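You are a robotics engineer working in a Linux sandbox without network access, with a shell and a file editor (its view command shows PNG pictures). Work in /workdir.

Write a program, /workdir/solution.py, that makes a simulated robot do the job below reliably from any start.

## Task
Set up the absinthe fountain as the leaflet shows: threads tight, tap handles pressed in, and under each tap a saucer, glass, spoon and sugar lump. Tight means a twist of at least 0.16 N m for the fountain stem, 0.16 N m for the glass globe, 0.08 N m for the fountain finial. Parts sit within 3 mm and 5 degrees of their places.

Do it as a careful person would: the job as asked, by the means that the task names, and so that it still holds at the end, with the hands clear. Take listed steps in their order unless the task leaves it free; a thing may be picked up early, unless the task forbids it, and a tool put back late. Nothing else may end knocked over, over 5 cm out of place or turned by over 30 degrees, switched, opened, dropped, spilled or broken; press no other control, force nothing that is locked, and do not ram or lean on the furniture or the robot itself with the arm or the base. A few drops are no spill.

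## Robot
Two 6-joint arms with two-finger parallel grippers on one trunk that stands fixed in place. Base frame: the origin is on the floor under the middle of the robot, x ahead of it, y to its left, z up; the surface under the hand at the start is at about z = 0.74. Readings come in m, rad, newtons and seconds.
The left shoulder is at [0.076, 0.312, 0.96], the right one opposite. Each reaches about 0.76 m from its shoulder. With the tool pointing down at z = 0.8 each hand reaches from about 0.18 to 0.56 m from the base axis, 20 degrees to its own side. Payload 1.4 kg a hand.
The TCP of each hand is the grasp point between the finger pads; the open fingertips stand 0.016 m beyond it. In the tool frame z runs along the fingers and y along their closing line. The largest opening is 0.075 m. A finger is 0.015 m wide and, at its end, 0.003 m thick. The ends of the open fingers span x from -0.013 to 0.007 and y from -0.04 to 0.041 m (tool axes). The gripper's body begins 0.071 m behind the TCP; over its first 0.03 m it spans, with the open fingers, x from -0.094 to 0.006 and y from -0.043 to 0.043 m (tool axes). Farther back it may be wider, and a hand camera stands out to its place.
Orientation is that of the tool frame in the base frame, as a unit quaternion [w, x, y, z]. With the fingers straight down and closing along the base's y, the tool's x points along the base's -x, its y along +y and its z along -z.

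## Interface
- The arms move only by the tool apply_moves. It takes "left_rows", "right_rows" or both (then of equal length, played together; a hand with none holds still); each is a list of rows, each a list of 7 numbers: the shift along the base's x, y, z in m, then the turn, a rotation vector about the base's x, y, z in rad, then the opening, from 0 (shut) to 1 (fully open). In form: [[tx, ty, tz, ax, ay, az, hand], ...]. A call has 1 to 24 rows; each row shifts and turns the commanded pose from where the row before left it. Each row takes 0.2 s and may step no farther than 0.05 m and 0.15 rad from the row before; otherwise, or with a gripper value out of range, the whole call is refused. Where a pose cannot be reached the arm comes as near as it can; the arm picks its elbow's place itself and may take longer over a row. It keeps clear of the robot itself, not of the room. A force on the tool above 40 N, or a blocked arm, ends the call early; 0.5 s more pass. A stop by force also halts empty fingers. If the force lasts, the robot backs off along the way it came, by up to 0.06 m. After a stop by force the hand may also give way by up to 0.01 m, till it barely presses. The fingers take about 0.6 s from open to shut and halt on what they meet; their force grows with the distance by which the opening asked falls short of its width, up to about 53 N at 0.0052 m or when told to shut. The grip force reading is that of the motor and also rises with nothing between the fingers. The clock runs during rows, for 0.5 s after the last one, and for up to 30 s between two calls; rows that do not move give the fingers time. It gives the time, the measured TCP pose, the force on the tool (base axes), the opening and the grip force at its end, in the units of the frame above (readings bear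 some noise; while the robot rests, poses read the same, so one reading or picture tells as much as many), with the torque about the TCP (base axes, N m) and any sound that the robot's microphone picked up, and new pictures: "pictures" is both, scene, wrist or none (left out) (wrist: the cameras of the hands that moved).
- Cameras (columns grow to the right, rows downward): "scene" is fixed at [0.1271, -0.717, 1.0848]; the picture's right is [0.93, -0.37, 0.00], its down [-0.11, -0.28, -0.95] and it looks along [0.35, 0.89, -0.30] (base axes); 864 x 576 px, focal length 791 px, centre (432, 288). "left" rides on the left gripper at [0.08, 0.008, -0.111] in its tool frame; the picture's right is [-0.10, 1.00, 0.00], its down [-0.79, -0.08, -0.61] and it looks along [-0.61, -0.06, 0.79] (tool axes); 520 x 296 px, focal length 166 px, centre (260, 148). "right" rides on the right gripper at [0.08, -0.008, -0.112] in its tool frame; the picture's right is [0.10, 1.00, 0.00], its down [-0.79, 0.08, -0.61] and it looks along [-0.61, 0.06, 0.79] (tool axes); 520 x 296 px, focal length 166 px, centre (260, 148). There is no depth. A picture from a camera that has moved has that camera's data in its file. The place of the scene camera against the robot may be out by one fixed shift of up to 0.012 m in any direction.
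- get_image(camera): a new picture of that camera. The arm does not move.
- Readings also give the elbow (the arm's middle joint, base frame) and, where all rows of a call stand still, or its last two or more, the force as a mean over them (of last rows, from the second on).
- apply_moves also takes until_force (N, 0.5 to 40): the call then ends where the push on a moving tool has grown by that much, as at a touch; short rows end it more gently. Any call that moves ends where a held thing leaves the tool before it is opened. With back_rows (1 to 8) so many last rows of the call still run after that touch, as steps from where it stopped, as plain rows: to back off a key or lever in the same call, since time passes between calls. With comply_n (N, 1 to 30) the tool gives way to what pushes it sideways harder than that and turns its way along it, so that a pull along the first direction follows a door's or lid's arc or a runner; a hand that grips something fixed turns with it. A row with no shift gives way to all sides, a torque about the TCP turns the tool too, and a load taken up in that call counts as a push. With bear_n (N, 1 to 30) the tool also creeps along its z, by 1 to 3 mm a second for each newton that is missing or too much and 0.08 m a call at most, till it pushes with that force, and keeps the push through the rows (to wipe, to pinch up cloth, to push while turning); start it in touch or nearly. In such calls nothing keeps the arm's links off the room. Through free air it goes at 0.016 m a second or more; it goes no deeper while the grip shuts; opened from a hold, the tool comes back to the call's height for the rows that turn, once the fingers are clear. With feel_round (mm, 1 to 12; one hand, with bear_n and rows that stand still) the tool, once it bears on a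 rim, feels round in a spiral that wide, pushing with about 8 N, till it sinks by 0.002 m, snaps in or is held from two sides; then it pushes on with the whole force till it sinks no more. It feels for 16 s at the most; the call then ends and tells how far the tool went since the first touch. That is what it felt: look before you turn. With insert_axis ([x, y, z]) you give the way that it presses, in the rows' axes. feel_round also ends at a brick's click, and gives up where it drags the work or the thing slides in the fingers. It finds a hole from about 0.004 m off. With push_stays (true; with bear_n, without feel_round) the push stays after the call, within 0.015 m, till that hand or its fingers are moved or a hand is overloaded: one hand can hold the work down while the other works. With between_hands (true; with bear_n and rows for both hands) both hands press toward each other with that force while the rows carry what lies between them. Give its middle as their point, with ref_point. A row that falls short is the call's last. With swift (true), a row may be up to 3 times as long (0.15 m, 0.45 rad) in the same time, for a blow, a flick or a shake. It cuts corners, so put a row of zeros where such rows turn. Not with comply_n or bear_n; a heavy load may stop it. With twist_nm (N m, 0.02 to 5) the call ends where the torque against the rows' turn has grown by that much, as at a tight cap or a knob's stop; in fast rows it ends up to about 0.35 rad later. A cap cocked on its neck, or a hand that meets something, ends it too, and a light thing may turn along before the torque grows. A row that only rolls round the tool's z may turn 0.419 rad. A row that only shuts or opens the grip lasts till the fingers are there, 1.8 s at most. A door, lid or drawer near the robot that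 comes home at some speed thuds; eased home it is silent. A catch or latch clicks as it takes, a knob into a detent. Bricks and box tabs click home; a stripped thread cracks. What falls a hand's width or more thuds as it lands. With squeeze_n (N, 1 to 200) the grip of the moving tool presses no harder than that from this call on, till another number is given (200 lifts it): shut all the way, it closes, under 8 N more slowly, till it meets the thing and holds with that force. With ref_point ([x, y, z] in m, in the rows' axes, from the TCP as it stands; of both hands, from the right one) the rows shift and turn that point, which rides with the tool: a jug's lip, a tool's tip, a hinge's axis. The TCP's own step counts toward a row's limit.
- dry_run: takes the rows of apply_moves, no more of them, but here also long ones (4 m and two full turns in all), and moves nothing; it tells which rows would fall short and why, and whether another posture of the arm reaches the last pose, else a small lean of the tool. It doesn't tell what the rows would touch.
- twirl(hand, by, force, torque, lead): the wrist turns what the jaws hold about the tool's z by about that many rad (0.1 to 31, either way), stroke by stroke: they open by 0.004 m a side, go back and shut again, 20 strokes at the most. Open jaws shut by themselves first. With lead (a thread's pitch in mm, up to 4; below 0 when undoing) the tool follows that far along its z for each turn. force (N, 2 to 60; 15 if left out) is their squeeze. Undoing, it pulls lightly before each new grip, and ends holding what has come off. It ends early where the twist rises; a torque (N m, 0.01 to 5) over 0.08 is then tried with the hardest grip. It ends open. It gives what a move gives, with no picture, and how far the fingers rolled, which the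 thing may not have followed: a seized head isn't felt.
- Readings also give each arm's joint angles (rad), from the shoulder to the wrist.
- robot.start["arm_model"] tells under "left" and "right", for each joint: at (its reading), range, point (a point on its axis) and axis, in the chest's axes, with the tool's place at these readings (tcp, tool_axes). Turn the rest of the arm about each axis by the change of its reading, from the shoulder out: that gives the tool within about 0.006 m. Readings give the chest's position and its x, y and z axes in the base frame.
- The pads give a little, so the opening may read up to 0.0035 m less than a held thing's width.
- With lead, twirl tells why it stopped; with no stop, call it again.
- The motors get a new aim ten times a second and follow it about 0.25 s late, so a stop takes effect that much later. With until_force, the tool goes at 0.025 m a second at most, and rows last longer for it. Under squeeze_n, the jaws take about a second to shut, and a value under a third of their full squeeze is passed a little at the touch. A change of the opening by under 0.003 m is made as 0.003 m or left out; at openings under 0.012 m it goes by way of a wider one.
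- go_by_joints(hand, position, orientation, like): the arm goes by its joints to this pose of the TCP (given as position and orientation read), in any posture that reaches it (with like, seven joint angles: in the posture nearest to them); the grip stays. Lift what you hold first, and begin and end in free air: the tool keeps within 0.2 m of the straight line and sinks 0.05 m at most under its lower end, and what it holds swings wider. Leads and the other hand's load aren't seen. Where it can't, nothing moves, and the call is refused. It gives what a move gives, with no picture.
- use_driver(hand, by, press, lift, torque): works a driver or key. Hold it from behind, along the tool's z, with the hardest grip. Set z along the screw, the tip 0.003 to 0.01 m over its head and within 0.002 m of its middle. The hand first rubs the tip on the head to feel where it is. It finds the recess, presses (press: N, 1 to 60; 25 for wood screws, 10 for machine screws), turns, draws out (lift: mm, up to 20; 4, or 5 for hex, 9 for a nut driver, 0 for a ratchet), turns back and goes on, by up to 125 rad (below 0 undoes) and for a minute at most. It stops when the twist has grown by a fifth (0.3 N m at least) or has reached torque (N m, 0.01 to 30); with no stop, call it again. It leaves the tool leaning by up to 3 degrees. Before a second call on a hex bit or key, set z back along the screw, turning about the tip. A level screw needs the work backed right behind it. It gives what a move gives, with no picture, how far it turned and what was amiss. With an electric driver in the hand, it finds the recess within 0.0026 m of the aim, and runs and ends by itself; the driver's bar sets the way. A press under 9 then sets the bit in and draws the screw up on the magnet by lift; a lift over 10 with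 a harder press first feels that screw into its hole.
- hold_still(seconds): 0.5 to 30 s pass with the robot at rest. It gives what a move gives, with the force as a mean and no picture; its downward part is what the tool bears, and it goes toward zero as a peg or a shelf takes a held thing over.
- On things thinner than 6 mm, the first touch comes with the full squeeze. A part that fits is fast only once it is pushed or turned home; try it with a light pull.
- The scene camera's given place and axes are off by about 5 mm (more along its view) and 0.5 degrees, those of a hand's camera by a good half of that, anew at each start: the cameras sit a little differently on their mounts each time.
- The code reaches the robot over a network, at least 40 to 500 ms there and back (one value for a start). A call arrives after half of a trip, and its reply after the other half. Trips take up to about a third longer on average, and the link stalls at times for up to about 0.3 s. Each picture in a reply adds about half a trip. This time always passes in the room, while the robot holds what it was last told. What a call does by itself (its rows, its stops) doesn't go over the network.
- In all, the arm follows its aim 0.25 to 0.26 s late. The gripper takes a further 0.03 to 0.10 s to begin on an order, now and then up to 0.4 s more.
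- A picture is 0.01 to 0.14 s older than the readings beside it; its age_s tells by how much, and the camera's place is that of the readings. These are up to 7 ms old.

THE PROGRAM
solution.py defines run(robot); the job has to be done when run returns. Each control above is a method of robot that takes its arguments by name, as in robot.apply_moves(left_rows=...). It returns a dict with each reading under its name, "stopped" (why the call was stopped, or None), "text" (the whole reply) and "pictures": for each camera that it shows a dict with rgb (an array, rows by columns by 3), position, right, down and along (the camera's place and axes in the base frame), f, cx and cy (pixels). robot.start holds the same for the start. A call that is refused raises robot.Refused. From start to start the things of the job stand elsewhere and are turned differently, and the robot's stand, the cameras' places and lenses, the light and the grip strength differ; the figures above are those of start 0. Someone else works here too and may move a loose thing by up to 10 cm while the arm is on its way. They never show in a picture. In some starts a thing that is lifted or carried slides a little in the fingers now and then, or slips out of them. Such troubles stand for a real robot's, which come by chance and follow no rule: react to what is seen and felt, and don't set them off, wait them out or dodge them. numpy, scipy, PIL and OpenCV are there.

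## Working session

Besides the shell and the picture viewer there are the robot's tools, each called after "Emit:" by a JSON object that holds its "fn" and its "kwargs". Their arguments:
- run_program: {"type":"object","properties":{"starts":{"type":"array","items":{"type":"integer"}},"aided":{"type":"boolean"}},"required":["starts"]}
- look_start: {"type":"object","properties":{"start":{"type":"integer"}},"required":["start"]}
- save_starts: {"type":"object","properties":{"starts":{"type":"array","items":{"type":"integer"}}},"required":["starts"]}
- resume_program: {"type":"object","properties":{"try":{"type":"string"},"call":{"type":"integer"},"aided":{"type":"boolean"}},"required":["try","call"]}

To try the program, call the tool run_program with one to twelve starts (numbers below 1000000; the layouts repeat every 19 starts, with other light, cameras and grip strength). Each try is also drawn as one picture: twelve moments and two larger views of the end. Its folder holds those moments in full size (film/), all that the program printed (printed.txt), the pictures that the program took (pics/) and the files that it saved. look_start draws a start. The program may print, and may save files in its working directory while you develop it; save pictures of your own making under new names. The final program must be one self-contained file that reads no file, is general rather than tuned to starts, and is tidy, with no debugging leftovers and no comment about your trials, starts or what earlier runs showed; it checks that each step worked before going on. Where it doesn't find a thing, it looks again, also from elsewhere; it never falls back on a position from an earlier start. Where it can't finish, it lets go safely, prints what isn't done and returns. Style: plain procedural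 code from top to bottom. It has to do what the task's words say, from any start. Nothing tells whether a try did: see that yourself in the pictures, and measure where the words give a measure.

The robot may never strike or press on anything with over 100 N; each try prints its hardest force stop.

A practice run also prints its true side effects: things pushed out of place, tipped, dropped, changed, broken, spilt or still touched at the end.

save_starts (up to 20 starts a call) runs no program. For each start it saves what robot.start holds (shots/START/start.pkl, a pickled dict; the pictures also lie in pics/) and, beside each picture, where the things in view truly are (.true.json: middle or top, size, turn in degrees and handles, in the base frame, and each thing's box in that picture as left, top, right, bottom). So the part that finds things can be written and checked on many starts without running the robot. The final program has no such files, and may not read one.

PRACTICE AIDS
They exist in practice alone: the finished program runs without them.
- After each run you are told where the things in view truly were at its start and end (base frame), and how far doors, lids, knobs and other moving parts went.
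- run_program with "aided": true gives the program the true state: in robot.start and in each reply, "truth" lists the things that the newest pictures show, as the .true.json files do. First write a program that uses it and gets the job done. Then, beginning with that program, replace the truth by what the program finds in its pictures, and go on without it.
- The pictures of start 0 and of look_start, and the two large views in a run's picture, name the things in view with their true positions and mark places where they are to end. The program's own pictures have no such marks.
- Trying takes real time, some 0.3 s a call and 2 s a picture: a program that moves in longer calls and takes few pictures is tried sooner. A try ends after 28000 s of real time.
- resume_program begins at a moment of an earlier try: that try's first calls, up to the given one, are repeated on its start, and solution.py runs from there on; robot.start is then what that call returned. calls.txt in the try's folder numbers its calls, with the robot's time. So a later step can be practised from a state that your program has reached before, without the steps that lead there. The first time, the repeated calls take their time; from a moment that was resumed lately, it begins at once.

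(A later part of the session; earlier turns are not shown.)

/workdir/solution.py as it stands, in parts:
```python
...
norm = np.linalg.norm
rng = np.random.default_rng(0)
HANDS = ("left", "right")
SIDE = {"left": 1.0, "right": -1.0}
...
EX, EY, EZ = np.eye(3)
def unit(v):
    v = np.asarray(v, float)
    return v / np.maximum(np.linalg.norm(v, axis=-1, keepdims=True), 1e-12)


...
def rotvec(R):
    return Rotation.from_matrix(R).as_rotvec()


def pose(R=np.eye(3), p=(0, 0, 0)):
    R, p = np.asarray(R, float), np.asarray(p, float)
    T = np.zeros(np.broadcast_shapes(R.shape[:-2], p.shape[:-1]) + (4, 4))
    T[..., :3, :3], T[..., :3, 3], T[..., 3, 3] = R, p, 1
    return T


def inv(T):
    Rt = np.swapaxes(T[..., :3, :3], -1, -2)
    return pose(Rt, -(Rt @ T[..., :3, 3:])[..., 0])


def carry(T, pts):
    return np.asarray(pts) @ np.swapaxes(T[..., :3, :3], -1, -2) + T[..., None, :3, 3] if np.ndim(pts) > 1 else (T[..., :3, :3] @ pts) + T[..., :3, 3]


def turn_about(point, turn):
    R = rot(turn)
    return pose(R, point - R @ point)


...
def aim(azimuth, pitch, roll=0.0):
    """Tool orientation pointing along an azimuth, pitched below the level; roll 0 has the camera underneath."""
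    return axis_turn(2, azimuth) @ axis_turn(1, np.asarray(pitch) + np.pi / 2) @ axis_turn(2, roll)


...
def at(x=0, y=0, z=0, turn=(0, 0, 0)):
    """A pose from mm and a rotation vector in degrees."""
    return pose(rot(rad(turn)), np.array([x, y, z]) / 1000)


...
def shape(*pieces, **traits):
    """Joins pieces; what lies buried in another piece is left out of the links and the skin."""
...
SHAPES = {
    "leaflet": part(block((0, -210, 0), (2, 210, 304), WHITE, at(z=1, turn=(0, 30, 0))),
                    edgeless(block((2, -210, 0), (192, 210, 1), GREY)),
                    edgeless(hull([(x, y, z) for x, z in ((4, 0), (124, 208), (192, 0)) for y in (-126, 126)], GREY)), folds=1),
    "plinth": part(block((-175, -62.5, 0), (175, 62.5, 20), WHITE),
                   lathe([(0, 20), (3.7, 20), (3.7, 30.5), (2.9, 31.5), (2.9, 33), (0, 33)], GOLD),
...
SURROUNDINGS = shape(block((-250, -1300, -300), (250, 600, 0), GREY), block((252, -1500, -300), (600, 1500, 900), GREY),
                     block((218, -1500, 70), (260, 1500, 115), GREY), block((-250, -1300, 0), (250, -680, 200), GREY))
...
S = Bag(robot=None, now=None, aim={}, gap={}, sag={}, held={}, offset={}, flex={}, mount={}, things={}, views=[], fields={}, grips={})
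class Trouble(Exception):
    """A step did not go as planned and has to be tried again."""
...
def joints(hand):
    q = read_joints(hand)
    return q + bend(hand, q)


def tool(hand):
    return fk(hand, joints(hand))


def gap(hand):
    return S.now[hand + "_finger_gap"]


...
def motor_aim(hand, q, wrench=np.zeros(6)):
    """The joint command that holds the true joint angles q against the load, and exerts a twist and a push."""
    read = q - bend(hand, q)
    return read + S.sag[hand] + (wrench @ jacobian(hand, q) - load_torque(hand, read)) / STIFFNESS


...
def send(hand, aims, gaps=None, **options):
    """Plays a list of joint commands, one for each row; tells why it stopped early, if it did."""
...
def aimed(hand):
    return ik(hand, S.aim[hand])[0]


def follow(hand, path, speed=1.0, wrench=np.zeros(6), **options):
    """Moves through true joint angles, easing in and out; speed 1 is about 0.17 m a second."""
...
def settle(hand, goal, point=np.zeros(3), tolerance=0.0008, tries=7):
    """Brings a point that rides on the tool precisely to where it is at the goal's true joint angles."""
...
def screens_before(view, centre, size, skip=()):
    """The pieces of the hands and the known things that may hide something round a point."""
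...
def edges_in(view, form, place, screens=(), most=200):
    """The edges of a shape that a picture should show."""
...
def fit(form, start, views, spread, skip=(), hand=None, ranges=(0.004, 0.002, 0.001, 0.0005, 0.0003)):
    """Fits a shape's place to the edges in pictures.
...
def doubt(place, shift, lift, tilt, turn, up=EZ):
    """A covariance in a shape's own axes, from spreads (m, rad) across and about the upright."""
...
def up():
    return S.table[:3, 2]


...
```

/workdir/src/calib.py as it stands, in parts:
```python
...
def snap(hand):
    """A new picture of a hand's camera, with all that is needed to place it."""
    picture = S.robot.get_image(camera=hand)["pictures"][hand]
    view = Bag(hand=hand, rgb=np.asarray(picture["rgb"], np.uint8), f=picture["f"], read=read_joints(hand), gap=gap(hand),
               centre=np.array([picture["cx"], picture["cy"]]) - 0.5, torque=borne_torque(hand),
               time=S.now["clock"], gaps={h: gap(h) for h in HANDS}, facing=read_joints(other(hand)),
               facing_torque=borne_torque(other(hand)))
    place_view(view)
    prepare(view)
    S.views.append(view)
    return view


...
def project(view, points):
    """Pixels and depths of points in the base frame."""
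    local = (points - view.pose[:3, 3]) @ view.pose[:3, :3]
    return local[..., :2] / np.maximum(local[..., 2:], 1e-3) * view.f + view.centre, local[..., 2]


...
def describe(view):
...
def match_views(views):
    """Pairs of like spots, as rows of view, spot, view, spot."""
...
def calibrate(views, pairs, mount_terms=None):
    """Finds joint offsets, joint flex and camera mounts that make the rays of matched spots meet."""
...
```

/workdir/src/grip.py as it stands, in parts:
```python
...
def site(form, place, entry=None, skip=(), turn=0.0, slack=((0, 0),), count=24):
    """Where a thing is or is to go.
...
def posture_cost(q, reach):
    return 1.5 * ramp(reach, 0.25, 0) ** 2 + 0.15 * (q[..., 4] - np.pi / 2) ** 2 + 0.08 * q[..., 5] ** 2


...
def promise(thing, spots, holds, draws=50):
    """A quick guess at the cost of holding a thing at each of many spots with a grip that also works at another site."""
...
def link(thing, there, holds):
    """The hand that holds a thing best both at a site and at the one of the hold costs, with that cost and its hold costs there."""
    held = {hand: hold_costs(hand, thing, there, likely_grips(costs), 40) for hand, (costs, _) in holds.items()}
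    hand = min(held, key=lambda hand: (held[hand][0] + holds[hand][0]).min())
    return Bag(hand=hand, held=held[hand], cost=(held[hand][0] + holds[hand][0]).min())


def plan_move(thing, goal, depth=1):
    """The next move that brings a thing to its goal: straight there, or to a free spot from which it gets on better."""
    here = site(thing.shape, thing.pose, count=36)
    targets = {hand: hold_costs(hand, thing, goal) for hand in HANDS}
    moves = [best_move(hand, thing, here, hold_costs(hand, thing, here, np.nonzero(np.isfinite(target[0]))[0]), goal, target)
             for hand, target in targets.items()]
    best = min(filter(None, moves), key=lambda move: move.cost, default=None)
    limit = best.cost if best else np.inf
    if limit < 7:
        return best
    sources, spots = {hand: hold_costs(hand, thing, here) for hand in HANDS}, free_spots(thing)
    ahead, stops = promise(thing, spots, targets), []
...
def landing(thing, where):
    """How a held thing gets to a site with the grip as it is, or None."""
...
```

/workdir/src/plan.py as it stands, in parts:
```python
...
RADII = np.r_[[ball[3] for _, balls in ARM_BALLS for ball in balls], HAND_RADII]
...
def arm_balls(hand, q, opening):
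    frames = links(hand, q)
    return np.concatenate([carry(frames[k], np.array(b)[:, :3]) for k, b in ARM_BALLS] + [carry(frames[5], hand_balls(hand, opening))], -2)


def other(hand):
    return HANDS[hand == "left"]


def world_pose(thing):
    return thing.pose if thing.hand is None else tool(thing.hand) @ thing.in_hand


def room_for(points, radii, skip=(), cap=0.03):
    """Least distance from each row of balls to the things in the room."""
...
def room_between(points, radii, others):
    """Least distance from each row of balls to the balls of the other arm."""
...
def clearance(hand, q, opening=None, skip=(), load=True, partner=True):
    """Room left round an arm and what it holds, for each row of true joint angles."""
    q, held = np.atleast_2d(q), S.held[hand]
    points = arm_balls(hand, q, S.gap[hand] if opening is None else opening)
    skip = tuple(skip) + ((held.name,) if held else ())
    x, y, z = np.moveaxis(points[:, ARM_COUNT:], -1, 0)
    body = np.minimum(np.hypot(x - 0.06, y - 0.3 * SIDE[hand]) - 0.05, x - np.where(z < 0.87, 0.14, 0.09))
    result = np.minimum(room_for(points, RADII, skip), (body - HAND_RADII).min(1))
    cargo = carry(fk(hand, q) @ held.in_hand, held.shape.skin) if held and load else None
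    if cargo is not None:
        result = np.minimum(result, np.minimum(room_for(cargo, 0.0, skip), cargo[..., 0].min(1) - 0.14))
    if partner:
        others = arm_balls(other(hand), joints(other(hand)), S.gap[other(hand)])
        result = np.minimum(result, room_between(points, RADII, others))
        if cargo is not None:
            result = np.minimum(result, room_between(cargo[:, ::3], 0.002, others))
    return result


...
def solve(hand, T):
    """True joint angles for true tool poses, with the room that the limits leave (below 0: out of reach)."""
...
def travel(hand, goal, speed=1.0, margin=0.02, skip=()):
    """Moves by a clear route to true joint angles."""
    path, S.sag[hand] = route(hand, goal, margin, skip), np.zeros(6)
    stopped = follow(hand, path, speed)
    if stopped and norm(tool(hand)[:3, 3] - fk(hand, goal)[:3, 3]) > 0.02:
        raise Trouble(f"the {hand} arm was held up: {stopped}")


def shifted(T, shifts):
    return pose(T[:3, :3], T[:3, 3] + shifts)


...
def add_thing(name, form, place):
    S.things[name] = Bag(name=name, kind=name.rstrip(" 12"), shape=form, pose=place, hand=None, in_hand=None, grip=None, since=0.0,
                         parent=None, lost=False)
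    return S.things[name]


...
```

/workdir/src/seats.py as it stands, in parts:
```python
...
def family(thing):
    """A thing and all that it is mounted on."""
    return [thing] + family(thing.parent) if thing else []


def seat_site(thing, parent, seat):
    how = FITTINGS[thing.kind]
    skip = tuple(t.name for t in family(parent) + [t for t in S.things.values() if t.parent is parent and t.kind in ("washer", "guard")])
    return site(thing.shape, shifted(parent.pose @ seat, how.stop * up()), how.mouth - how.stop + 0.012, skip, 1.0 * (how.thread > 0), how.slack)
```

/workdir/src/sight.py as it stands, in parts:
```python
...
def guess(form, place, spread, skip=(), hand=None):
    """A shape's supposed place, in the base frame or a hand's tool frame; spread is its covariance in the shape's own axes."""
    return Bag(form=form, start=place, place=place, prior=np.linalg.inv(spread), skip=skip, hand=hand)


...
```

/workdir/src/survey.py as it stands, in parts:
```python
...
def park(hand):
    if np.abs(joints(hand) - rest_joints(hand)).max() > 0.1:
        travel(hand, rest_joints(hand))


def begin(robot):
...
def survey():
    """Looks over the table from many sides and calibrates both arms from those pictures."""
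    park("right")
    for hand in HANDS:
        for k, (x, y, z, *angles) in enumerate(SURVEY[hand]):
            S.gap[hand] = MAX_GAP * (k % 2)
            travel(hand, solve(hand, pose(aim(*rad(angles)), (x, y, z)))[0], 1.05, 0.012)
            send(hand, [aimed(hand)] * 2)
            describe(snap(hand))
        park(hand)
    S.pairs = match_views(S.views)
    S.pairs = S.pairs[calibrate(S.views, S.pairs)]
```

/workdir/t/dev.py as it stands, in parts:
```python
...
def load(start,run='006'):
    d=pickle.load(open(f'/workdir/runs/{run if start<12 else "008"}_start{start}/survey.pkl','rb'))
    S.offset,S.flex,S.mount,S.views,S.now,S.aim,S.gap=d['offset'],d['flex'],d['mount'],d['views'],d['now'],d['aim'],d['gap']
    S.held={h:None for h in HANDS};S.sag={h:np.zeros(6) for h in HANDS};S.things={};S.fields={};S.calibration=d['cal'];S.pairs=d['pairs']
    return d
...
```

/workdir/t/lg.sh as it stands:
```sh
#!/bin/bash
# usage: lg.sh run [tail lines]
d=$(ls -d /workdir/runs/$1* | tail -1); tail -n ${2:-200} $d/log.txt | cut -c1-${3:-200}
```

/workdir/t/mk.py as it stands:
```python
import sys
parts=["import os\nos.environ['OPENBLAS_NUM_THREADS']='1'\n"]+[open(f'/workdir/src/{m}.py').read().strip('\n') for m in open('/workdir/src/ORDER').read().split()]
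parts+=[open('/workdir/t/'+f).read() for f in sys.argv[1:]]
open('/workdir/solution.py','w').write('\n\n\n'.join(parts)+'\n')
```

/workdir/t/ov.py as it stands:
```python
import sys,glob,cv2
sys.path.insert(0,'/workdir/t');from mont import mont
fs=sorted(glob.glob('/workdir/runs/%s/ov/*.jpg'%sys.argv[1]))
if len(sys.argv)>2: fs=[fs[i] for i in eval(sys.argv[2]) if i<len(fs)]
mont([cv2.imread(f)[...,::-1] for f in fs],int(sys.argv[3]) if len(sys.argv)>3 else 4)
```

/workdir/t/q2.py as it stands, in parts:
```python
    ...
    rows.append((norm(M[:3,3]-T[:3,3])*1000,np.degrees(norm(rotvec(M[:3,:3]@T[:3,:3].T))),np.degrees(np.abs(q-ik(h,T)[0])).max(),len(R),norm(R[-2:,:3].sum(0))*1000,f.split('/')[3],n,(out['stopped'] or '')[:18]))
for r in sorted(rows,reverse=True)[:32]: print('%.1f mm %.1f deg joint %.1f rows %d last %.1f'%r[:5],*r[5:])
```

```bash
cd /workdir
python3 - <<'E'
s=open('src/calib.py').read().replace("    S.views.append(view)\n","");open('src/calib.py','w').write(s)
s=open('src/plan.py').read()
s=s.replace("points = arm_balls(hand, q, S.gap[hand] if opening is None else opening)","points = arm_balls(hand, q, max(S.gap[hand], gap(hand)) if opening is None else opening)")
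s=s.replace("joints(other(hand)), S.gap[other(hand)])","joints(other(hand)), gap(other(hand)))")
open('src/plan.py','w').write(s)
s=open('src/grip.py').read()
s=s.replace('''    here = site(thing.shape, thing.pose, count=36)
    targets''','''    engaged = norm(thing.pose[:3, 3] - goal.origin) < 0.015
    here = site(thing.shape, thing.pose, goal.entry if engaged else None, goal.skip if engaged else (), count=36)
    targets''')
open('src/grip.py','w').write(s)
s=open('src/survey.py').read()
s=s.replace('''    park("right")
    for hand in HANDS:
        for k''','''    views = []
    park("right")
    for hand in HANDS:
        for k''').replace('''            describe(snap(hand))
''','''            views.append(snap(hand))
            describe(views[-1])
''').replace('''    S.pairs = match_views(S.views)
    S.pairs = S.pairs[calibrate(S.views, S.pairs)]''','''    calibrate(views, match_views(views))
    return views''')
open('src/survey.py','w').write(s)
E
cat > src/look.py <<'E'
LEAST_SUPPORT = {"glass": 0.11, "globe": 0.1, "sugar": 0.18, "saucer": 0.18, "spoon": 0.18}


def look(hand):
    send(hand, [aimed(hand)])
    return snap(hand)


def viewpoint(hand, point, rise, shun=(), skip=(), near=0.12, facing=(), count=6000):
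    """Joint angles at which a hand's camera has a clear, near view of a point, or None.

    It looks down by about the angle of rise and across the shunned directions, and keeps off the other arm at the joint angles it faces.
    """
    bearing = np.arctan2(point[1] - 0.3 * SIDE[hand], point[0] - 0.06)
    R = aim(bearing + rng.uniform(-1.5, 1.5, count), rng.uniform(-0.4, 1.9, count), rng.normal(size=count) * 0.6)
    ray = unit(np.c_[rng.uniform(-0.9, 0.9, count), rng.uniform(-0.55, 0, count), np.ones(count)]) * near * 4 ** rng.uniform(size=(count, 1))
    T = pose(R, point - (R @ carry(S.mount[hand], ray)[..., None])[..., 0])
    q, reach = solve(hand, T)
    eyes = carry(T, S.mount[hand][:3, 3])
    ways = unit(eyes - point)
    cost = np.log(norm(ray, axis=1)) + np.abs(np.arcsin(ways[:, 2]) - rise) + 0.4 * np.abs(ray[:, 0] / ray[:, 2]) + 0.3 * posture_cost(q, reach)
    cost += sum(1.2 * np.maximum(ways @ unit(way), 0) ** 2 for way in shun)
    others = [arm_balls(other(hand), angles, gap(other(hand))) for angles in [joints(other(hand)), *facing]]
    skip = (*skip, *[thing.name for thing in S.held.values() if thing])
    order = np.nonzero(reach > 0.02)[0]
    for some in np.array_split(order[np.argsort(cost[order])], len(order) // 80 + 1):
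        line = point + (eyes[some, None] - point) * np.linspace(0.12, 0.9, 16)[:, None]
        some = some[np.minimum(room_for(line, 0.0, skip), room_between(line, 0.0, others[0])) > 0.004] if len(some) else some
        if len(some):
            balls = arm_balls(hand, q[some], gap(hand))
            clear = (clearance(hand, q[some]) > 0.025) & (np.min([room_between(balls, RADII, arm) for arm in others], 0) > 0.04)
            if clear.any():
                return q[some[clear][0]]
    return None


def resting(thing, shift=0.003):
    """The guess that a thing rests where it was last seen."""
    tilt, turn = (0.004, 0.03) if thing.parent or thing.kind == "plinth" else (0.01 if thing.pose[:3, 2] @ up() > 0.99 else 0.03, 0.1)
    return guess(thing.shape, thing.pose, doubt(thing.pose, shift, 0.0012, tilt, turn, up()), [thing.name])


def holding(thing, start=None):
    """The guess that a thing is still in the hand, though it may have turned about the closing line and slid between the pads."""
    start = thing.in_hand if start is None else start
    A = np.kron(np.eye(2), start[:3, :3].T)
    A[3:, :3] = np.cross(thing.grip.contact, start[:3, :3]).T
    return guess(thing.shape, start, A @ np.diag(np.square([0.03, 0.08, 0.03, 0.003, 0.001, 0.003])) @ A.T, [thing.name], thing.hand)


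def borne_out(thing, result):
    """Whether the newest picture that shows enough of a fitted thing agrees with it."""
    shown = result.each[result.counts >= 15]
    return not len(shown) or min(result.support, 1.4 * shown[-1]) > LEAST_SUPPORT.get(thing.kind, 0.22)


def difference(form, a, b):
    """How far apart (m) and how turned (rad) two places of a shape are, leaving out what its symmetry hides."""
    off = inv(a) @ b
    spin, span = np.arctan2(off[1, 0] - off[0, 1], off[0, 0] + off[1, 1]), 2 * np.pi / max(form.folds, 1)
    tilt = np.arccos(np.clip(off[2, 2], -1, 1))
    return norm(carry(off, form.centre) - form.centre), np.hypot(tilt, ((spin + span / 2) % span - span / 2) * (form.folds > 0))


def shift_thing(thing, place):
    """Sets a thing's place, and takes along what is mounted on it."""
    for child in [t for t in S.things.values() if t.parent is thing]:
        shift_thing(child, place @ inv(thing.pose) @ child.pose)
    thing.pose = place


def check_place(thing, views, shift=0.003):
    """Fits a resting thing anew; tells whether it is still as it was planned for."""
    result = fit([resting(thing, shift)], views, (shift + 0.001, shift, 0.002, 0.001, 0.0005, 0.0003))
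    note("place", thing, result, views)  # dev
    if not borne_out(thing, result):
        thing.lost = True
        raise Trouble(f"the {thing.name} is not where it was")
    shift_thing(thing, result.place)


def check_hold(thing, views):
    """Finds how a thing sits in the hand."""
    result = fit([holding(thing)], views, (0.005, 0.003, 0.002, 0.001, 0.0005, 0.0003))
    note("hold", thing, result, views)  # dev
    if result.support < 1.5 * LEAST_SUPPORT.get(thing.kind, 0.22):
        contact, down = carry(thing.in_hand, thing.grip.contact), -unit(up() @ tool(thing.hand)[:3, :3] * (1, 0, 1))
        tries = [(fit([holding(thing, pose(p=slide * down) @ turn_about(contact, turn * EY) @ thing.in_hand)], views, (0.004, 0.002, 0.001, 0.0005)),
                  0.03 * abs(turn) + slide) for turn in np.arange(-7, 8) * 0.2 for slide in (0, 0.008, 0.016)]
        best = max(tries, key=lambda t: t[0].support * min(1, t[0].counts.sum() / 40) - t[1])[0]
        note("hold again", thing, best, views)  # dev
        result = best if best.support > 1.4 * result.support + 0.03 else result
    thing.in_hand = result.place
E
cat > src/handle.py <<'E'
SQUEEZE = {"stem": 60, "bar": 40, "washer": 6, "globe": 35, "glass": 20, "sugar": 6}


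def joints_for(hand, T):
    q, reach = solve(hand, T)
    if np.min(reach) < -0.03:
        raise Trouble(f"a pose is out of the {hand} arm's reach")
    return q


def set_fingers(hand, opening, **options):
    send(hand, [aimed(hand)] * 3, opening, **options)


def reach_round(thing, hand, grip, way, from_afar=True):
    """Brings the open fingers round a thing, looking at it anew on the way there."""
    park(other(hand))
    thing.pose, S.gap[hand], views = way.place, grip.opening, []
    back = -(way.place @ grip.frame)[:3, 2]
    shifts = way.empty[-1] + np.array([0.05 * (back + up()), 0.07 * up(), 0.07 * back, 0.03 * (back + up())])
    q, reach = solve(hand, shifted(way.place @ grip.frame, shifts))
    for shift in [*shifts[(reach > 0) & (clearance(hand, q) > 0.02) & from_afar][:1], way.empty[-1]]:
        travel(hand, joints_for(hand, shifted(thing.pose @ grip.frame, shift)))
        views.append(look(hand))
        check_place(thing, views)
        if norm(carry(thing.pose, grip.contact) - carry(way.place, grip.contact)) > 0.008 or difference(thing.shape, way.place, thing.pose)[1] > 0.12:
            raise Trouble(f"the {thing.name} lies otherwise than was thought")
    settle(hand, joints_for(hand, shifted(thing.pose @ grip.frame, way.empty[-1])), tolerance=0.0015)
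    follow(hand, joints_for(hand, shifted(thing.pose @ grip.frame, np.r_[way.empty[::-1], [np.zeros(3)]])), 0.3)
    settle(hand, joints_for(hand, thing.pose @ grip.frame), tolerance=0.0015)
    check_place(thing, views + [snap(hand)], 0.002)
    settle(hand, joints_for(hand, thing.pose @ grip.frame))


def has_hold(hand, width):
    return max(width - 0.005, 0.4 * width) < gap(hand) < width + 0.005


def withdraw(hand, opening, shifts):
    """Opens the fingers and draws them straight away."""
    T = tool(hand)
    set_fingers(hand, opening)
    follow(hand, solve(hand, shifted(T, shifts))[0], 0.3)


def pick(thing, move):
    hand, grip = move.hand, move.grip
    reach_round(thing, hand, grip, move.start)
    set_fingers(hand, 0, squeeze_n=SQUEEZE.get(thing.kind, 30))
    log("  shut, expected %.1f" % (grip.width * 1000), felt(hand))  # dev
    if not has_hold(hand, grip.width):
        withdraw(hand, grip.opening, move.start.empty)
        raise Trouble(f"the fingers did not close on the {thing.name}")
    T, grip.width = tool(hand), gap(hand)
    thing.in_hand = inv(T) @ thing.pose
    thing.in_hand[1, 3] -= carry(thing.in_hand, grip.contact)[1]
    thing.hand, thing.grip, thing.parent, S.held[hand] = hand, grip, None, thing
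    follow(hand, solve(hand, shifted(T, move.start.loaded))[0], 0.3)
    view = look(hand)
    still_held(thing)
    check_hold(thing, [view])


def let_go(thing):
    thing.pose, thing.since = world_pose(thing), S.now["clock"]
    S.held[thing.hand] = thing.hand = None


def still_held(thing):
    if not has_hold(thing.hand, thing.grip.width) and gap(thing.hand) < 0.5 * thing.grip.width:
        let_go(thing)
        thing.lost = True
        raise Trouble(f"the {thing.name} slipped out of the fingers")


def over(thing, place, heights):
    """Joint angles that hold a thing at heights over a place."""
    return joints_for(thing.hand, shifted(place, np.multiply.outer(heights, up())) @ inv(thing.in_hand))


def height_over(thing, place):
    return (world_pose(thing)[:3, 3] - place[:3, 3]) @ up()


def push_at(hand, point, force):
    """The twist and push at the tool that make a downward force at a point."""
    return np.r_[np.cross(point - tool(hand)[:3, 3], -force * up()), -force * up()]


def lower(thing, place, height, tolerance=0.0008):
    """Brings a held thing's foot straight up or down, and then precisely, to a height over a place."""
    follow(thing.hand, over(thing, place, np.linspace(height_over(thing, place), height, 5)[1:]), 0.25)
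    settle(thing.hand, over(thing, place, height), thing.in_hand[:3, 3], tolerance)


def feel_in(thing, place, mouth):
    """Presses a held thing lightly on the mouth that it rests on and moves it round in a spiral till it sinks."""
    hand = thing.hand
    for turn in range(6):
        angles = (turn - 1 + np.linspace(0, 1, 15)[1:]) * 2 * np.pi if turn else np.zeros(3)
        offsets = 0.0002 * angles[:, None] * np.c_[np.cos(angles), np.sin(angles)] @ S.table[:3, :2].T
        q = joints_for(hand, shifted(place, offsets + mouth * up()) @ inv(thing.in_hand))
        send(hand, motor_aim(hand, q, push_at(hand, place[:3, 3], 2.5)))
        log("  feel", turn, (world_pose(thing)[:3, 3] - place[:3, 3]) * 1000, "mouth %.1f" % (mouth * 1000), felt(hand))  # dev
        if height_over(thing, place) < mouth - 0.0025:
            return True
    return False


def insert(thing, place, mouth):
    """Takes a held thing from just over the mouth down to its place; gives that place as it was felt."""
    hand = thing.hand
    follow(hand, over(thing, place, mouth - 0.004), 0.15)
    log("  in?", (world_pose(thing)[:3, 3] - place[:3, 3]) * 1000, "mouth %.1f" % (mouth * 1000), felt(hand))  # dev
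    if height_over(thing, place) > mouth - 0.0025:
        if not feel_in(thing, place, mouth):
            follow(hand, over(thing, place, [mouth, mouth + 0.012]), 0.25)
            raise Trouble(f"the {thing.name} did not go in")
        place = shifted(place, 0.6 * (world_pose(thing)[:3, 3] - place[:3, 3] - height_over(thing, place) * up()))
    for height in [*np.arange(mouth - 0.018, 0.004, -0.025), 0]:
        follow(hand, over(thing, place, np.linspace(height_over(thing, place), height, 4)[1:]), 0.25)
        if height_over(thing, place) > height + 0.005 and not feel_in(thing, place, height_over(thing, place)):
            follow(hand, over(thing, place, np.linspace(height, mouth + 0.012, 8)[1:]), 0.25)
            raise Trouble(f"the {thing.name} stuck on its way in")
    log("  down", (world_pose(thing)[:3, 3] - place[:3, 3]) * 1000, felt(hand))  # dev
    return place


def release(thing, place, way):
    """Leaves a held thing at its place; the weight of a heavy one is handed over before the fingers open."""
    hand, q = thing.hand, over(thing, place, 0.0)
    let_go(thing)
    if thing.shape.mass > 0.1:
        follow(hand, q, 0.25)
    thing.pose = place
    withdraw(hand, thing.grip.opening, way.empty)


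def hover(thing, way):
    """Carries a held thing to the top of its way down."""
    park(other(thing.hand))
    try:
        travel(thing.hand, over(thing, way.place, way.loaded[-1] @ up()), 0.8)
    finally:
        still_held(thing)


def put_down(thing, way):
    hand, planned = thing.hand, thing.in_hand
    hover(thing, way)
    check_hold(thing, [look(hand)])
    if difference(thing.shape, planned, thing.in_hand)[1] > 0.12:
        raise Trouble(f"the {thing.name} turned in the fingers")
    lower(thing, way.place, 0.0005, 0.0012)
    release(thing, way.place, way)
    check_place(thing, [look(hand)], 0.004)


def post_helper(thing, way, point, parent):
    """Brings the other hand's camera to where it sees a point across the view of the working hand; tells whether it could."""
    hand, helper = thing.hand, other(thing.hand)
    T = way.place @ inv(thing.in_hand)
    facing = solve(hand, shifted(T, np.array([np.zeros(3), way.empty[-1]])))[0]
    own = carry(tool(hand), S.mount[hand][:3, 3]) - point
    goal = viewpoint(helper, point, 0.35, [own, -own], [parent.name], facing=facing)
    if goal is not None:
        travel(helper, goal)
        send(helper, [aimed(helper)])
    return goal is not None


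def align(thing, parent, hands):
    """Fits a held thing and what it is to go on together, in new pictures."""
    views = [snap(hand) for hand in hands]
    still_held(thing)
    carried, base = holding(thing), resting(parent)
    fit([carried, base], views)
    note("align", thing, carried, views); note("align", parent, base, views)  # dev
    if not borne_out(thing, carried):
        check_hold(thing, views)
        carried, base = holding(thing), resting(parent)
        fit([carried, base], views)
    if not borne_out(parent, base):
        family(parent)[-1].lost = True
        raise Trouble(f"the {parent.name} is not where it was")
    thing.in_hand = carried.place
    shift_thing(parent, base.place)


def inspect(thing, parent, seat, hands):
    """Fits a thing that has been left on its seat, and tells how far (m, rad) it is off."""
    views = [look(hand) for hand in hands]
    placed, base = guess(thing.shape, thing.pose, doubt(thing.pose, 0.003, 0.003, 0.04, 0.08, up()), [thing.name]), resting(parent, 0.001)
    fit([placed, base], views)
    note("inspect", thing, placed, views); note("inspect", parent, base, views)  # dev
    if not borne_out(thing, placed):
        thing.lost = True
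        raise Trouble(f"the {thing.name} is not on its seat")
    thing.pose = placed.place
    log("  off", dpose(base.place @ seat, placed.place), "%.1f mm %.1f deg" % tuple(np.array(difference(thing.shape, base.place @ seat, placed.place)) * (1000, 57.3)))  # dev
    return difference(thing.shape, base.place @ seat, placed.place)


def mount(thing, parent, seat, way):
    """Carries a held thing over its seat, lines it up by sight, and leaves it there."""
    how, hand, planned = FITTINGS[thing.kind], thing.hand, thing.in_hand
    relative, mouth = inv(parent.pose) @ way.place, way.loaded[-1] @ up() - 0.012
    hover(thing, way)
    hands = [hand] + [other(hand)] * post_helper(thing, way, way.place[:3, 3] + (mouth + 0.004) * up(), parent)
    for height in (mouth + 0.004, mouth + 0.002):
        align(thing, parent, hands)
        shift, turn = difference(thing.shape, planned, thing.in_hand)
        if shift > 0.012 or turn > 0.15:
            raise Trouble(f"the {thing.name} moved in the fingers")
        settle(hand, over(thing, parent.pose @ relative, height_over(thing, parent.pose @ relative)), thing.in_hand[:3, 3], 0.002)
        lower(thing, parent.pose @ relative, height, 0.0006)
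    place = parent.pose @ relative
    if how.feels:
        place = insert(thing, place, mouth)
    else:
        lower(thing, place, 0.0007)
    if how.thread:
        park(other(hand))
        place, way, hands = start_thread(thing, place, way), None, [hand]
    else:
        release(thing, place, way)
    return hands
E
cat > t/h.py <<'E'
import pickle,time,traceback
np.set_printoptions(precision=1,suppress=True,linewidth=220)
START=int(os.getcwd().split('start')[-1].split('_')[0]) if 'start' in os.getcwd() else 0
LOGF=open('log.txt','a');CALLS=[];COUNT=[0];KEPT=[]
def log(*a): print('%5.0f'%S.now['clock'],*a,file=LOGF,flush=True)
class Counted:
    def __init__(s,r): s.r=r;s.start=r.start;s.Refused=r.Refused
    def __getattr__(s,n):
        def f(**k):
            out=getattr(s.r,n)(**k);COUNT[0]+=1
            CALLS.append((COUNT[0],n,k,{a:b for a,b in out.items() if a not in('pictures','arm_model','text')},{h:S.aim[h].copy() for h in HANDS}))
            extra=[l for l in out['text'].split('\n') if l and not l.startswith(('left_','right_','clock','chest','left joints allow','right joints allow','stops so far'))]
            if extra and n!='get_image': log('   #%d'%COUNT[0],n,' | '.join(extra)[:260])
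            return out
        return f
def load_state(point):
    d=pickle.load(open(point,'rb'));things=d.pop('things');held=d.pop('held');COUNT[0]=d.pop('count');d.pop('last');S.__dict__.update(d);S.things={}
    for n,t in things.items(): add_thing(n,SURROUNDINGS if n=='room' else SHAPES[t['kind']],t['pose']).__dict__.update(t)
    for t in S.things.values(): t.parent=S.things.get(t.parent)
    S.held={h:S.things.get(n) for h,n in held.items()}
def restore(robot,point=None):
    begin(Counted(robot))
    if point: return load_state(point)
    d=pickle.load(open(f'/workdir/runs/{"006" if START<12 else "008"}_start{START}/survey.pkl','rb'))
    S.offset,S.flex,S.mount=d['offset'],d['flex'],d['mount'];S.things={}
    S.table,P=pickle.load(open(f'/workdir/t/found{START}.pkl','rb'))
    for n,p in P.items(): add_thing(n,SHAPES[n.rstrip(' 12')],p)
    add_thing('room',SURROUNDINGS,S.table)
    pl=S.things['plinth']
    if pl.pose[1,0]>0: pl.pose=pl.pose@at(turn=(0,0,180))
def things_state():
    return {n:{k:(v.name if k=='parent' and v else v) for k,v in t.__dict__.items() if k!='shape'} for n,t in S.things.items() if n=='room' or t.kind in SHAPES}
def checkpoint(name):
    d={k:v for k,v in S.__dict__.items() if k not in('robot','now','views','fields','grips','things','held','pairs')}
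    d['things']=things_state();d['held']={h:t and t.name for h,t in S.held.items()};d['count']=COUNT[0];d['last']=S.now if 'pictures' not in S.now else {k:v for k,v in S.now.items() if k!='pictures'}
    pickle.dump(d,open(f'cp_{name}.pkl','wb'));log('checkpoint',name,'call',COUNT[0],'cpu %.0f'%time.process_time())
SHOTS=[]
def shot(v,items,X,r,label='',skip=()):
    z=unit(X-v.pose[:3,3]);x=unit(np.cross(z,EZ));T=pose(np.stack([x,np.cross(z,x),z],1),X);xs=np.linspace(-r,r,320);ys=xs[30:290];eye=v.pose[:3,3]
    u=np.float32(project(v,carry(T,np.stack([*np.meshgrid(xs,ys),np.zeros((len(ys),len(xs)))],-1)))[0]);im=cv2.remap(v.rgb,u[...,0],u[...,1],cv2.INTER_CUBIC)
    for form,place in items:
        e=edges_in(v,form,place,screens_before(v,carry(place,form.centre),form.size,skip),most=150);d=e.points-eye;L=carry(inv(T),eye+d*(((X-eye)@z)/(d@z))[:,None])
        for a,b,_ in L: cv2.circle(im,(int((a-xs[0])/(xs[1]-xs[0])*16),int((b-ys[0])/(xs[1]-xs[0])*16)),11,(0,255,0),-1,cv2.LINE_AA,4)
    os.makedirs('ov',exist_ok=True);cv2.putText(im,'%d %s'%(len(SHOTS),label),(3,14),0,.45,(255,255,0),1);cv2.imwrite('ov/%03d.jpg'%len(SHOTS),im[...,::-1]);SHOTS.append(label)
def note(what,thing,r,views):
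    k=len(SHOTS);os.makedirs('fits',exist_ok=True)
    for v,f in list(zip(views,r.frames))[-2 if what in('align','inspect') else -1:]: shot(v,[(r.form,f@r.place)],carry(f@r.place,r.form.centre),r.form.size*1.15+.006,what+' '+thing.name,r.skip)
    for v in views:
        if not hasattr(v,'saved'): v.saved=len(KEPT);KEPT.append(1);pickle.dump({a:(cv2.imencode('.png',b)[1] if a in('rgb','mask') else b) for a,b in v.__dict__.items()},open('fits/v%03d.pkl'%v.saved,'wb'))
    pickle.dump(dict(what=what,name=thing.name,start=r.start,place=r.place,prior=r.prior,hand=r.hand,views=[v.saved for v in views],things=things_state(),table=S.table),open('fits/f%03d.pkl'%k,'wb'))
    log('  [%d]'%k,what,thing.name,dpose(r.start,r.place),'sup',(r.each*100).astype(int),r.counts.astype(int))
def dpose(A,B):
    return ('d%s r%s'%((B[:3,3]-A[:3,3])*1000,np.degrees(rotvec(B[:3,:3]@A[:3,:3].T)))).replace('  ',' ').replace('[ ','[')
def felt(hand):
    return 'F%s M%s gap %.1f grip %.0f'%(np.array(S.now.get(hand+'_mean force',S.now[hand+'_force'])),S.now[hand+'_moment'],gap(hand)*1000,S.now[hand+'_grip_force'])
def told(m):
    p=lambda w:np.degrees(np.arcsin(-(w.place@m.grip.frame)[2,2]))
    return '%s c%.1f at %s w%.0f/%.0f p%.0f/%.0f to %s'%(m.hand,m.cost,m.grip.contact*1000,m.grip.width*1000,m.grip.opening*1000,p(m.start),p(m.end),m.end.place[:3,3]*1000)
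def run(robot):
    try: main(robot)
    except Exception: log(traceback.format_exc());print(traceback.format_exc()[-600:])
    log('end cpu %.0f'%time.process_time());pickle.dump(CALLS,open('calls.pkl','wb'))
E
cat > src/job.py <<'E'
def fetch(thing, goal):
    """Picks a thing up; gives the site that it is to be carried to."""
    move = plan_move(thing, goal)
    if move is None:
        raise Trouble(f"no way to take the {thing.name}")
    log("=====", thing.name, told(move), "final" if move.site is goal else "stop")  # dev
    pick(thing, move)
    return None if move.site is goal else move.site


def install(thing, parent, seat):
    stop = None
    for _ in range(10):
        try:
            if thing.lost:
                raise RuntimeError("lost")
            goal = seat_site(thing, parent, seat)
            if thing.hand is None:
                stop = fetch(thing, goal)
            way = landing(thing, stop or goal)
            if way is None:
                raise RuntimeError("no landing")
            if stop:
                put_down(thing, way)
                continue
            hands = mount(thing, parent, seat, way)
            shift, turn = inspect(thing, parent, seat, hands)
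            if shift < 0.0025 and turn < 0.07:
                thing.parent = parent
                thing.pose = pose((parent.pose @ seat)[:3, :3], thing.pose[:3, 3])
                checkpoint(thing.name.replace(" ", ""))  # dev
                return thing
        except Trouble as trouble:
            log("TROUBLE", trouble)  # dev
E
echo "head kin solid parts arm calib sight plan find grip survey seats look handle job" > src/ORDER
cat > t/x15.py <<'E'
def main(robot):
    restore(robot);T=S.things;pl=T['plinth'];park('right')
    for k,x in ((1,117.5),(2,-117.5)):
        s=install(T['saucer %d'%k],pl,at(x,0,17))
        g=install(T['glass %d'%k],s,at(z=4.3))
        p=install(T['spoon %d'%k],g,at(z=124.5,turn=(0,0,90)))
        install(T['sugar %d'%k],p,at(z=2))
E
python3 t/mk.py h.py x15.py; python3 -c "import ast;ast.parse(open('/workdir/solution.py').read())"; rm -f log.txt
```

```text
(no output)
```

Emit:
{"fn": "run_program", "kwargs": {"starts": [3]}}

```text
start 3: the program ran to its end; ended at 165 s after 110 calls; force stops 0; side effects: none; picture: runs/024_start3/film.png
truly, at the start (base frame, m): marble plinth middle [0.444, 0.275, 0.756], turned -93.0 degrees; tap bar middle [0.307, 0.257, 0.777], turned -102.0 degrees; rubber washer middle [0.306, 0.457, 0.757], turned -79.0 degrees; ice guard middle [0.455, -0.071, 0.796], turned 166.0 degrees; fountain lid middle [0.538, -0.276, 0.758], turned -125.0 degrees; bistro saucer middle [0.341, 0.729, 0.75], turned 118.0 degrees; absinthe glass middle [0.629, 0.566, 0.802], turned 93.0 degrees; absinthe spoon middle [0.494, 0.593, 0.753], turned 169.0 degrees; sugar lump middle [0.374, -0.245, 0.752], turned -130.0 degrees; bistro saucer middle [0.49, 0.728, 0.75], turned -174.0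 degrees; absinthe glass middle [0.608, 0.681, 0.802], turned 0.0 degrees; absinthe spoon middle [0.479, 0.514, 0.753], turned 169.0 degrees; sugar lump middle [0.359, -0.276, 0.752], turned -100.0 degrees; fountain stem middle [0.685, 0.487, 0.86], turned -84.0 degrees; glass globe middle [0.624, -0.062, 0.81], turned -96.0 degrees; fountain finial middle [0.304, 0.069, 0.751], turned 120.0 degrees
truly, at the end (base frame, m): marble plinth middle [0.444, 0.275, 0.756], turned -93.0 degrees; tap bar middle [0.307, 0.257, 0.777], turned -102.0 degrees; rubber washer middle [0.306, 0.457, 0.757], turned -79.0 degrees; ice guard middle [0.455, -0.071, 0.796], turned 166.0 degrees; fountain lid middle [0.538, -0.276, 0.758], turned -125.0 degrees; bistro saucer middle [0.437, 0.158, 0.765], turned 0.0 degrees; absinthe glass middle [0.629, 0.566, 0.802], turned 93.0 degrees; absinthe spoon middle [0.494, 0.593, 0.753], turned 169.0 degrees; sugar lump middle [0.374, -0.245, 0.752], turned -130.0 degrees; bistro saucer middle [0.49, 0.728, 0.75], turned -174.0 degrees; absinthe glass middle [0.484, 0.094, 0.783], turned 44.0 degrees; absinthe spoon middle [0.479, 0.514, 0.753], turned 169.0 degrees; sugar lump middle [0.359, -0.276, 0.752], turned -100.0 degrees; fountain stem middle [0.685, 0.487, 0.86], turned -84.0 degrees; glass globe middle [0.543, -0.056, 0.81], turned -99.0 degrees; fountain finial middle [0.304, 0.069, 0.751], turned 120.0 degrees
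Traceback (most recent call last):
  File "solution.py", line 2036, in run
    try: main(robot)
         ~~~~^^^^^^^
  File "solution.py", line 2046, in main
    g=install(T['glass %d'%k],s,at(z=4.3))
  File "solution.py", line 1956, in install
    raise RuntimeError("lost")
RuntimeError: lost
```

```bash
cd /workdir; t/lg.sh 024 60 170; python3 t/ov.py 024_start3 "range(24)" 6
```

```text
    4 ===== saucer 1 left c3.0 at [ 0.  47.8 15.8] w5/13 p34/35 to [434.  158.4 757.3] final
    9   [0] place saucer 1 d[-0.3 -1.1 0.1] r[0.1 0.1 0.1] sup [38] [148]
   13   [1] place saucer 1 d[0.8 0.2 -0. ] r[-0.1 -0. -0. ] sup [38 38] [133 124]
   19   [2] place saucer 1 d[-0.4 0.2 -0.1] r[-0.1 -0. -0. ] sup [36 38 39] [138 119 130]
   24   shut, expected 4.6 F[1.  0.1 0.3] M[-0.05, -0.02, -0.02] gap 2.4 grip 26
   27   [3] hold saucer 1 d[-0.9 0.9 0.1] r[-1.5 -0.9 0.1] sup [41] [138]
   45   [4] align saucer 1 d[-0.2 0.1 0.7] r[-0.6 0.3 0.4] sup [35 38] [140 203]
   45   [6] align plinth d[0.5 0.2 -0.2] r[-0.  0.1 0.1] sup [32 32] [115 138]
   52   [8] align saucer 1 d[-0.2 0.3 0.4] r[-0.6 -0.3 0. ] sup [30 36] [138 202]
   52   [10] align plinth d[0.2 -0.5 -0. ] r[-0.  0.1 -0.2] sup [30 37] [ 99 174]
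   70   [12] inspect saucer 1 d[-1.4 0.4 -3.4] r[0.5 -0.4 0. ] sup [29 40] [117 175]
   70   [14] inspect plinth d[-0.5 0.3 0.2] r[-0.  0.  0.1] sup [29 40] [ 96 178]
   70   off d[-1.2 0. -1.7] r[-0.8  0.6 -165.1] 2.1 mm 0.7 deg
   70 checkpoint saucer1 call 47 cpu 4
   70 ===== glass 1 left c1.9 at [ 0.   0.  84.4] w61/75 p29/29 to [433.1 158.4 758.1] final
   85   [16] place glass 1 d[-0.4 -0.1 0.2] r[-0.1 -0.2 -0. ] sup [26] [176]
   88   [17] place glass 1 d[1.3 -0.2 -0.1] r[-0. -0. -0.] sup [24 20] [171 298]
   93   [18] place glass 1 d[-0.7 0. -0.1] r[0.2 -0.2 0.4] sup [25 20 17] [172 299 292]
  103   shut, expected 61.2 F[ 0.1 -0.1  0.1] M[0.01, -0.01, 0.04] gap 64.8 grip 17
  106   [19] hold glass 1 d[-0.3 0.9 -3.4] r[-0.1 -0.3 0.2] sup [23] [279]
  121   [20] align glass 1 d[1.4 0.8 -1.4] r[-0.3 1.  0.5] sup [13 19] [282 178]
  121   [22] align saucer 1 d[-2. -0. -1.] r[-0.1 0.1 -0. ] sup [43 33] [130 119]
  131    #83 apply_moves stopped in row 2 (left hand): the arm was blocked; the commanded pose is now the measured one
  135   [24] align glass 1 d[1.6 0.3 -2.3] r[-0.1 1.8 0.2] sup [14 18] [287 176]
  135   [26] align saucer 1 d[0.4 1.2 -1. ] r[-0.1 0.1 -0. ] sup [43 32] [86 93]
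  143    #94 apply_moves stopped in row 2 (left hand): the held thing left the tool; the commanded pose is now the measured one
  165   [28] inspect glass 1 d[-0.7 0.7 0.5] r[-1.3 -0.4 0. ] sup [12  9] [198 160]
  165   [30] inspect saucer 1 d[0.5 -0.2 0.6] r[0.  0.1 -0. ] sup [31 28] [102  93]
  165 TROUBLE the glass 1 is not on its seat
  165 Traceback (most recent call last):
  File "solution.py", line 2036, in run
    try: main(robot)
         ~~~~^^^^^^^
  File "solution.py", line 2046, in main
    g=install(T['glass %d'%k],s,at(z=4.3))
  File "solution.py", line 1956, in install
    raise RuntimeError("lost")
RuntimeError: lost

  165 end cpu 6
```

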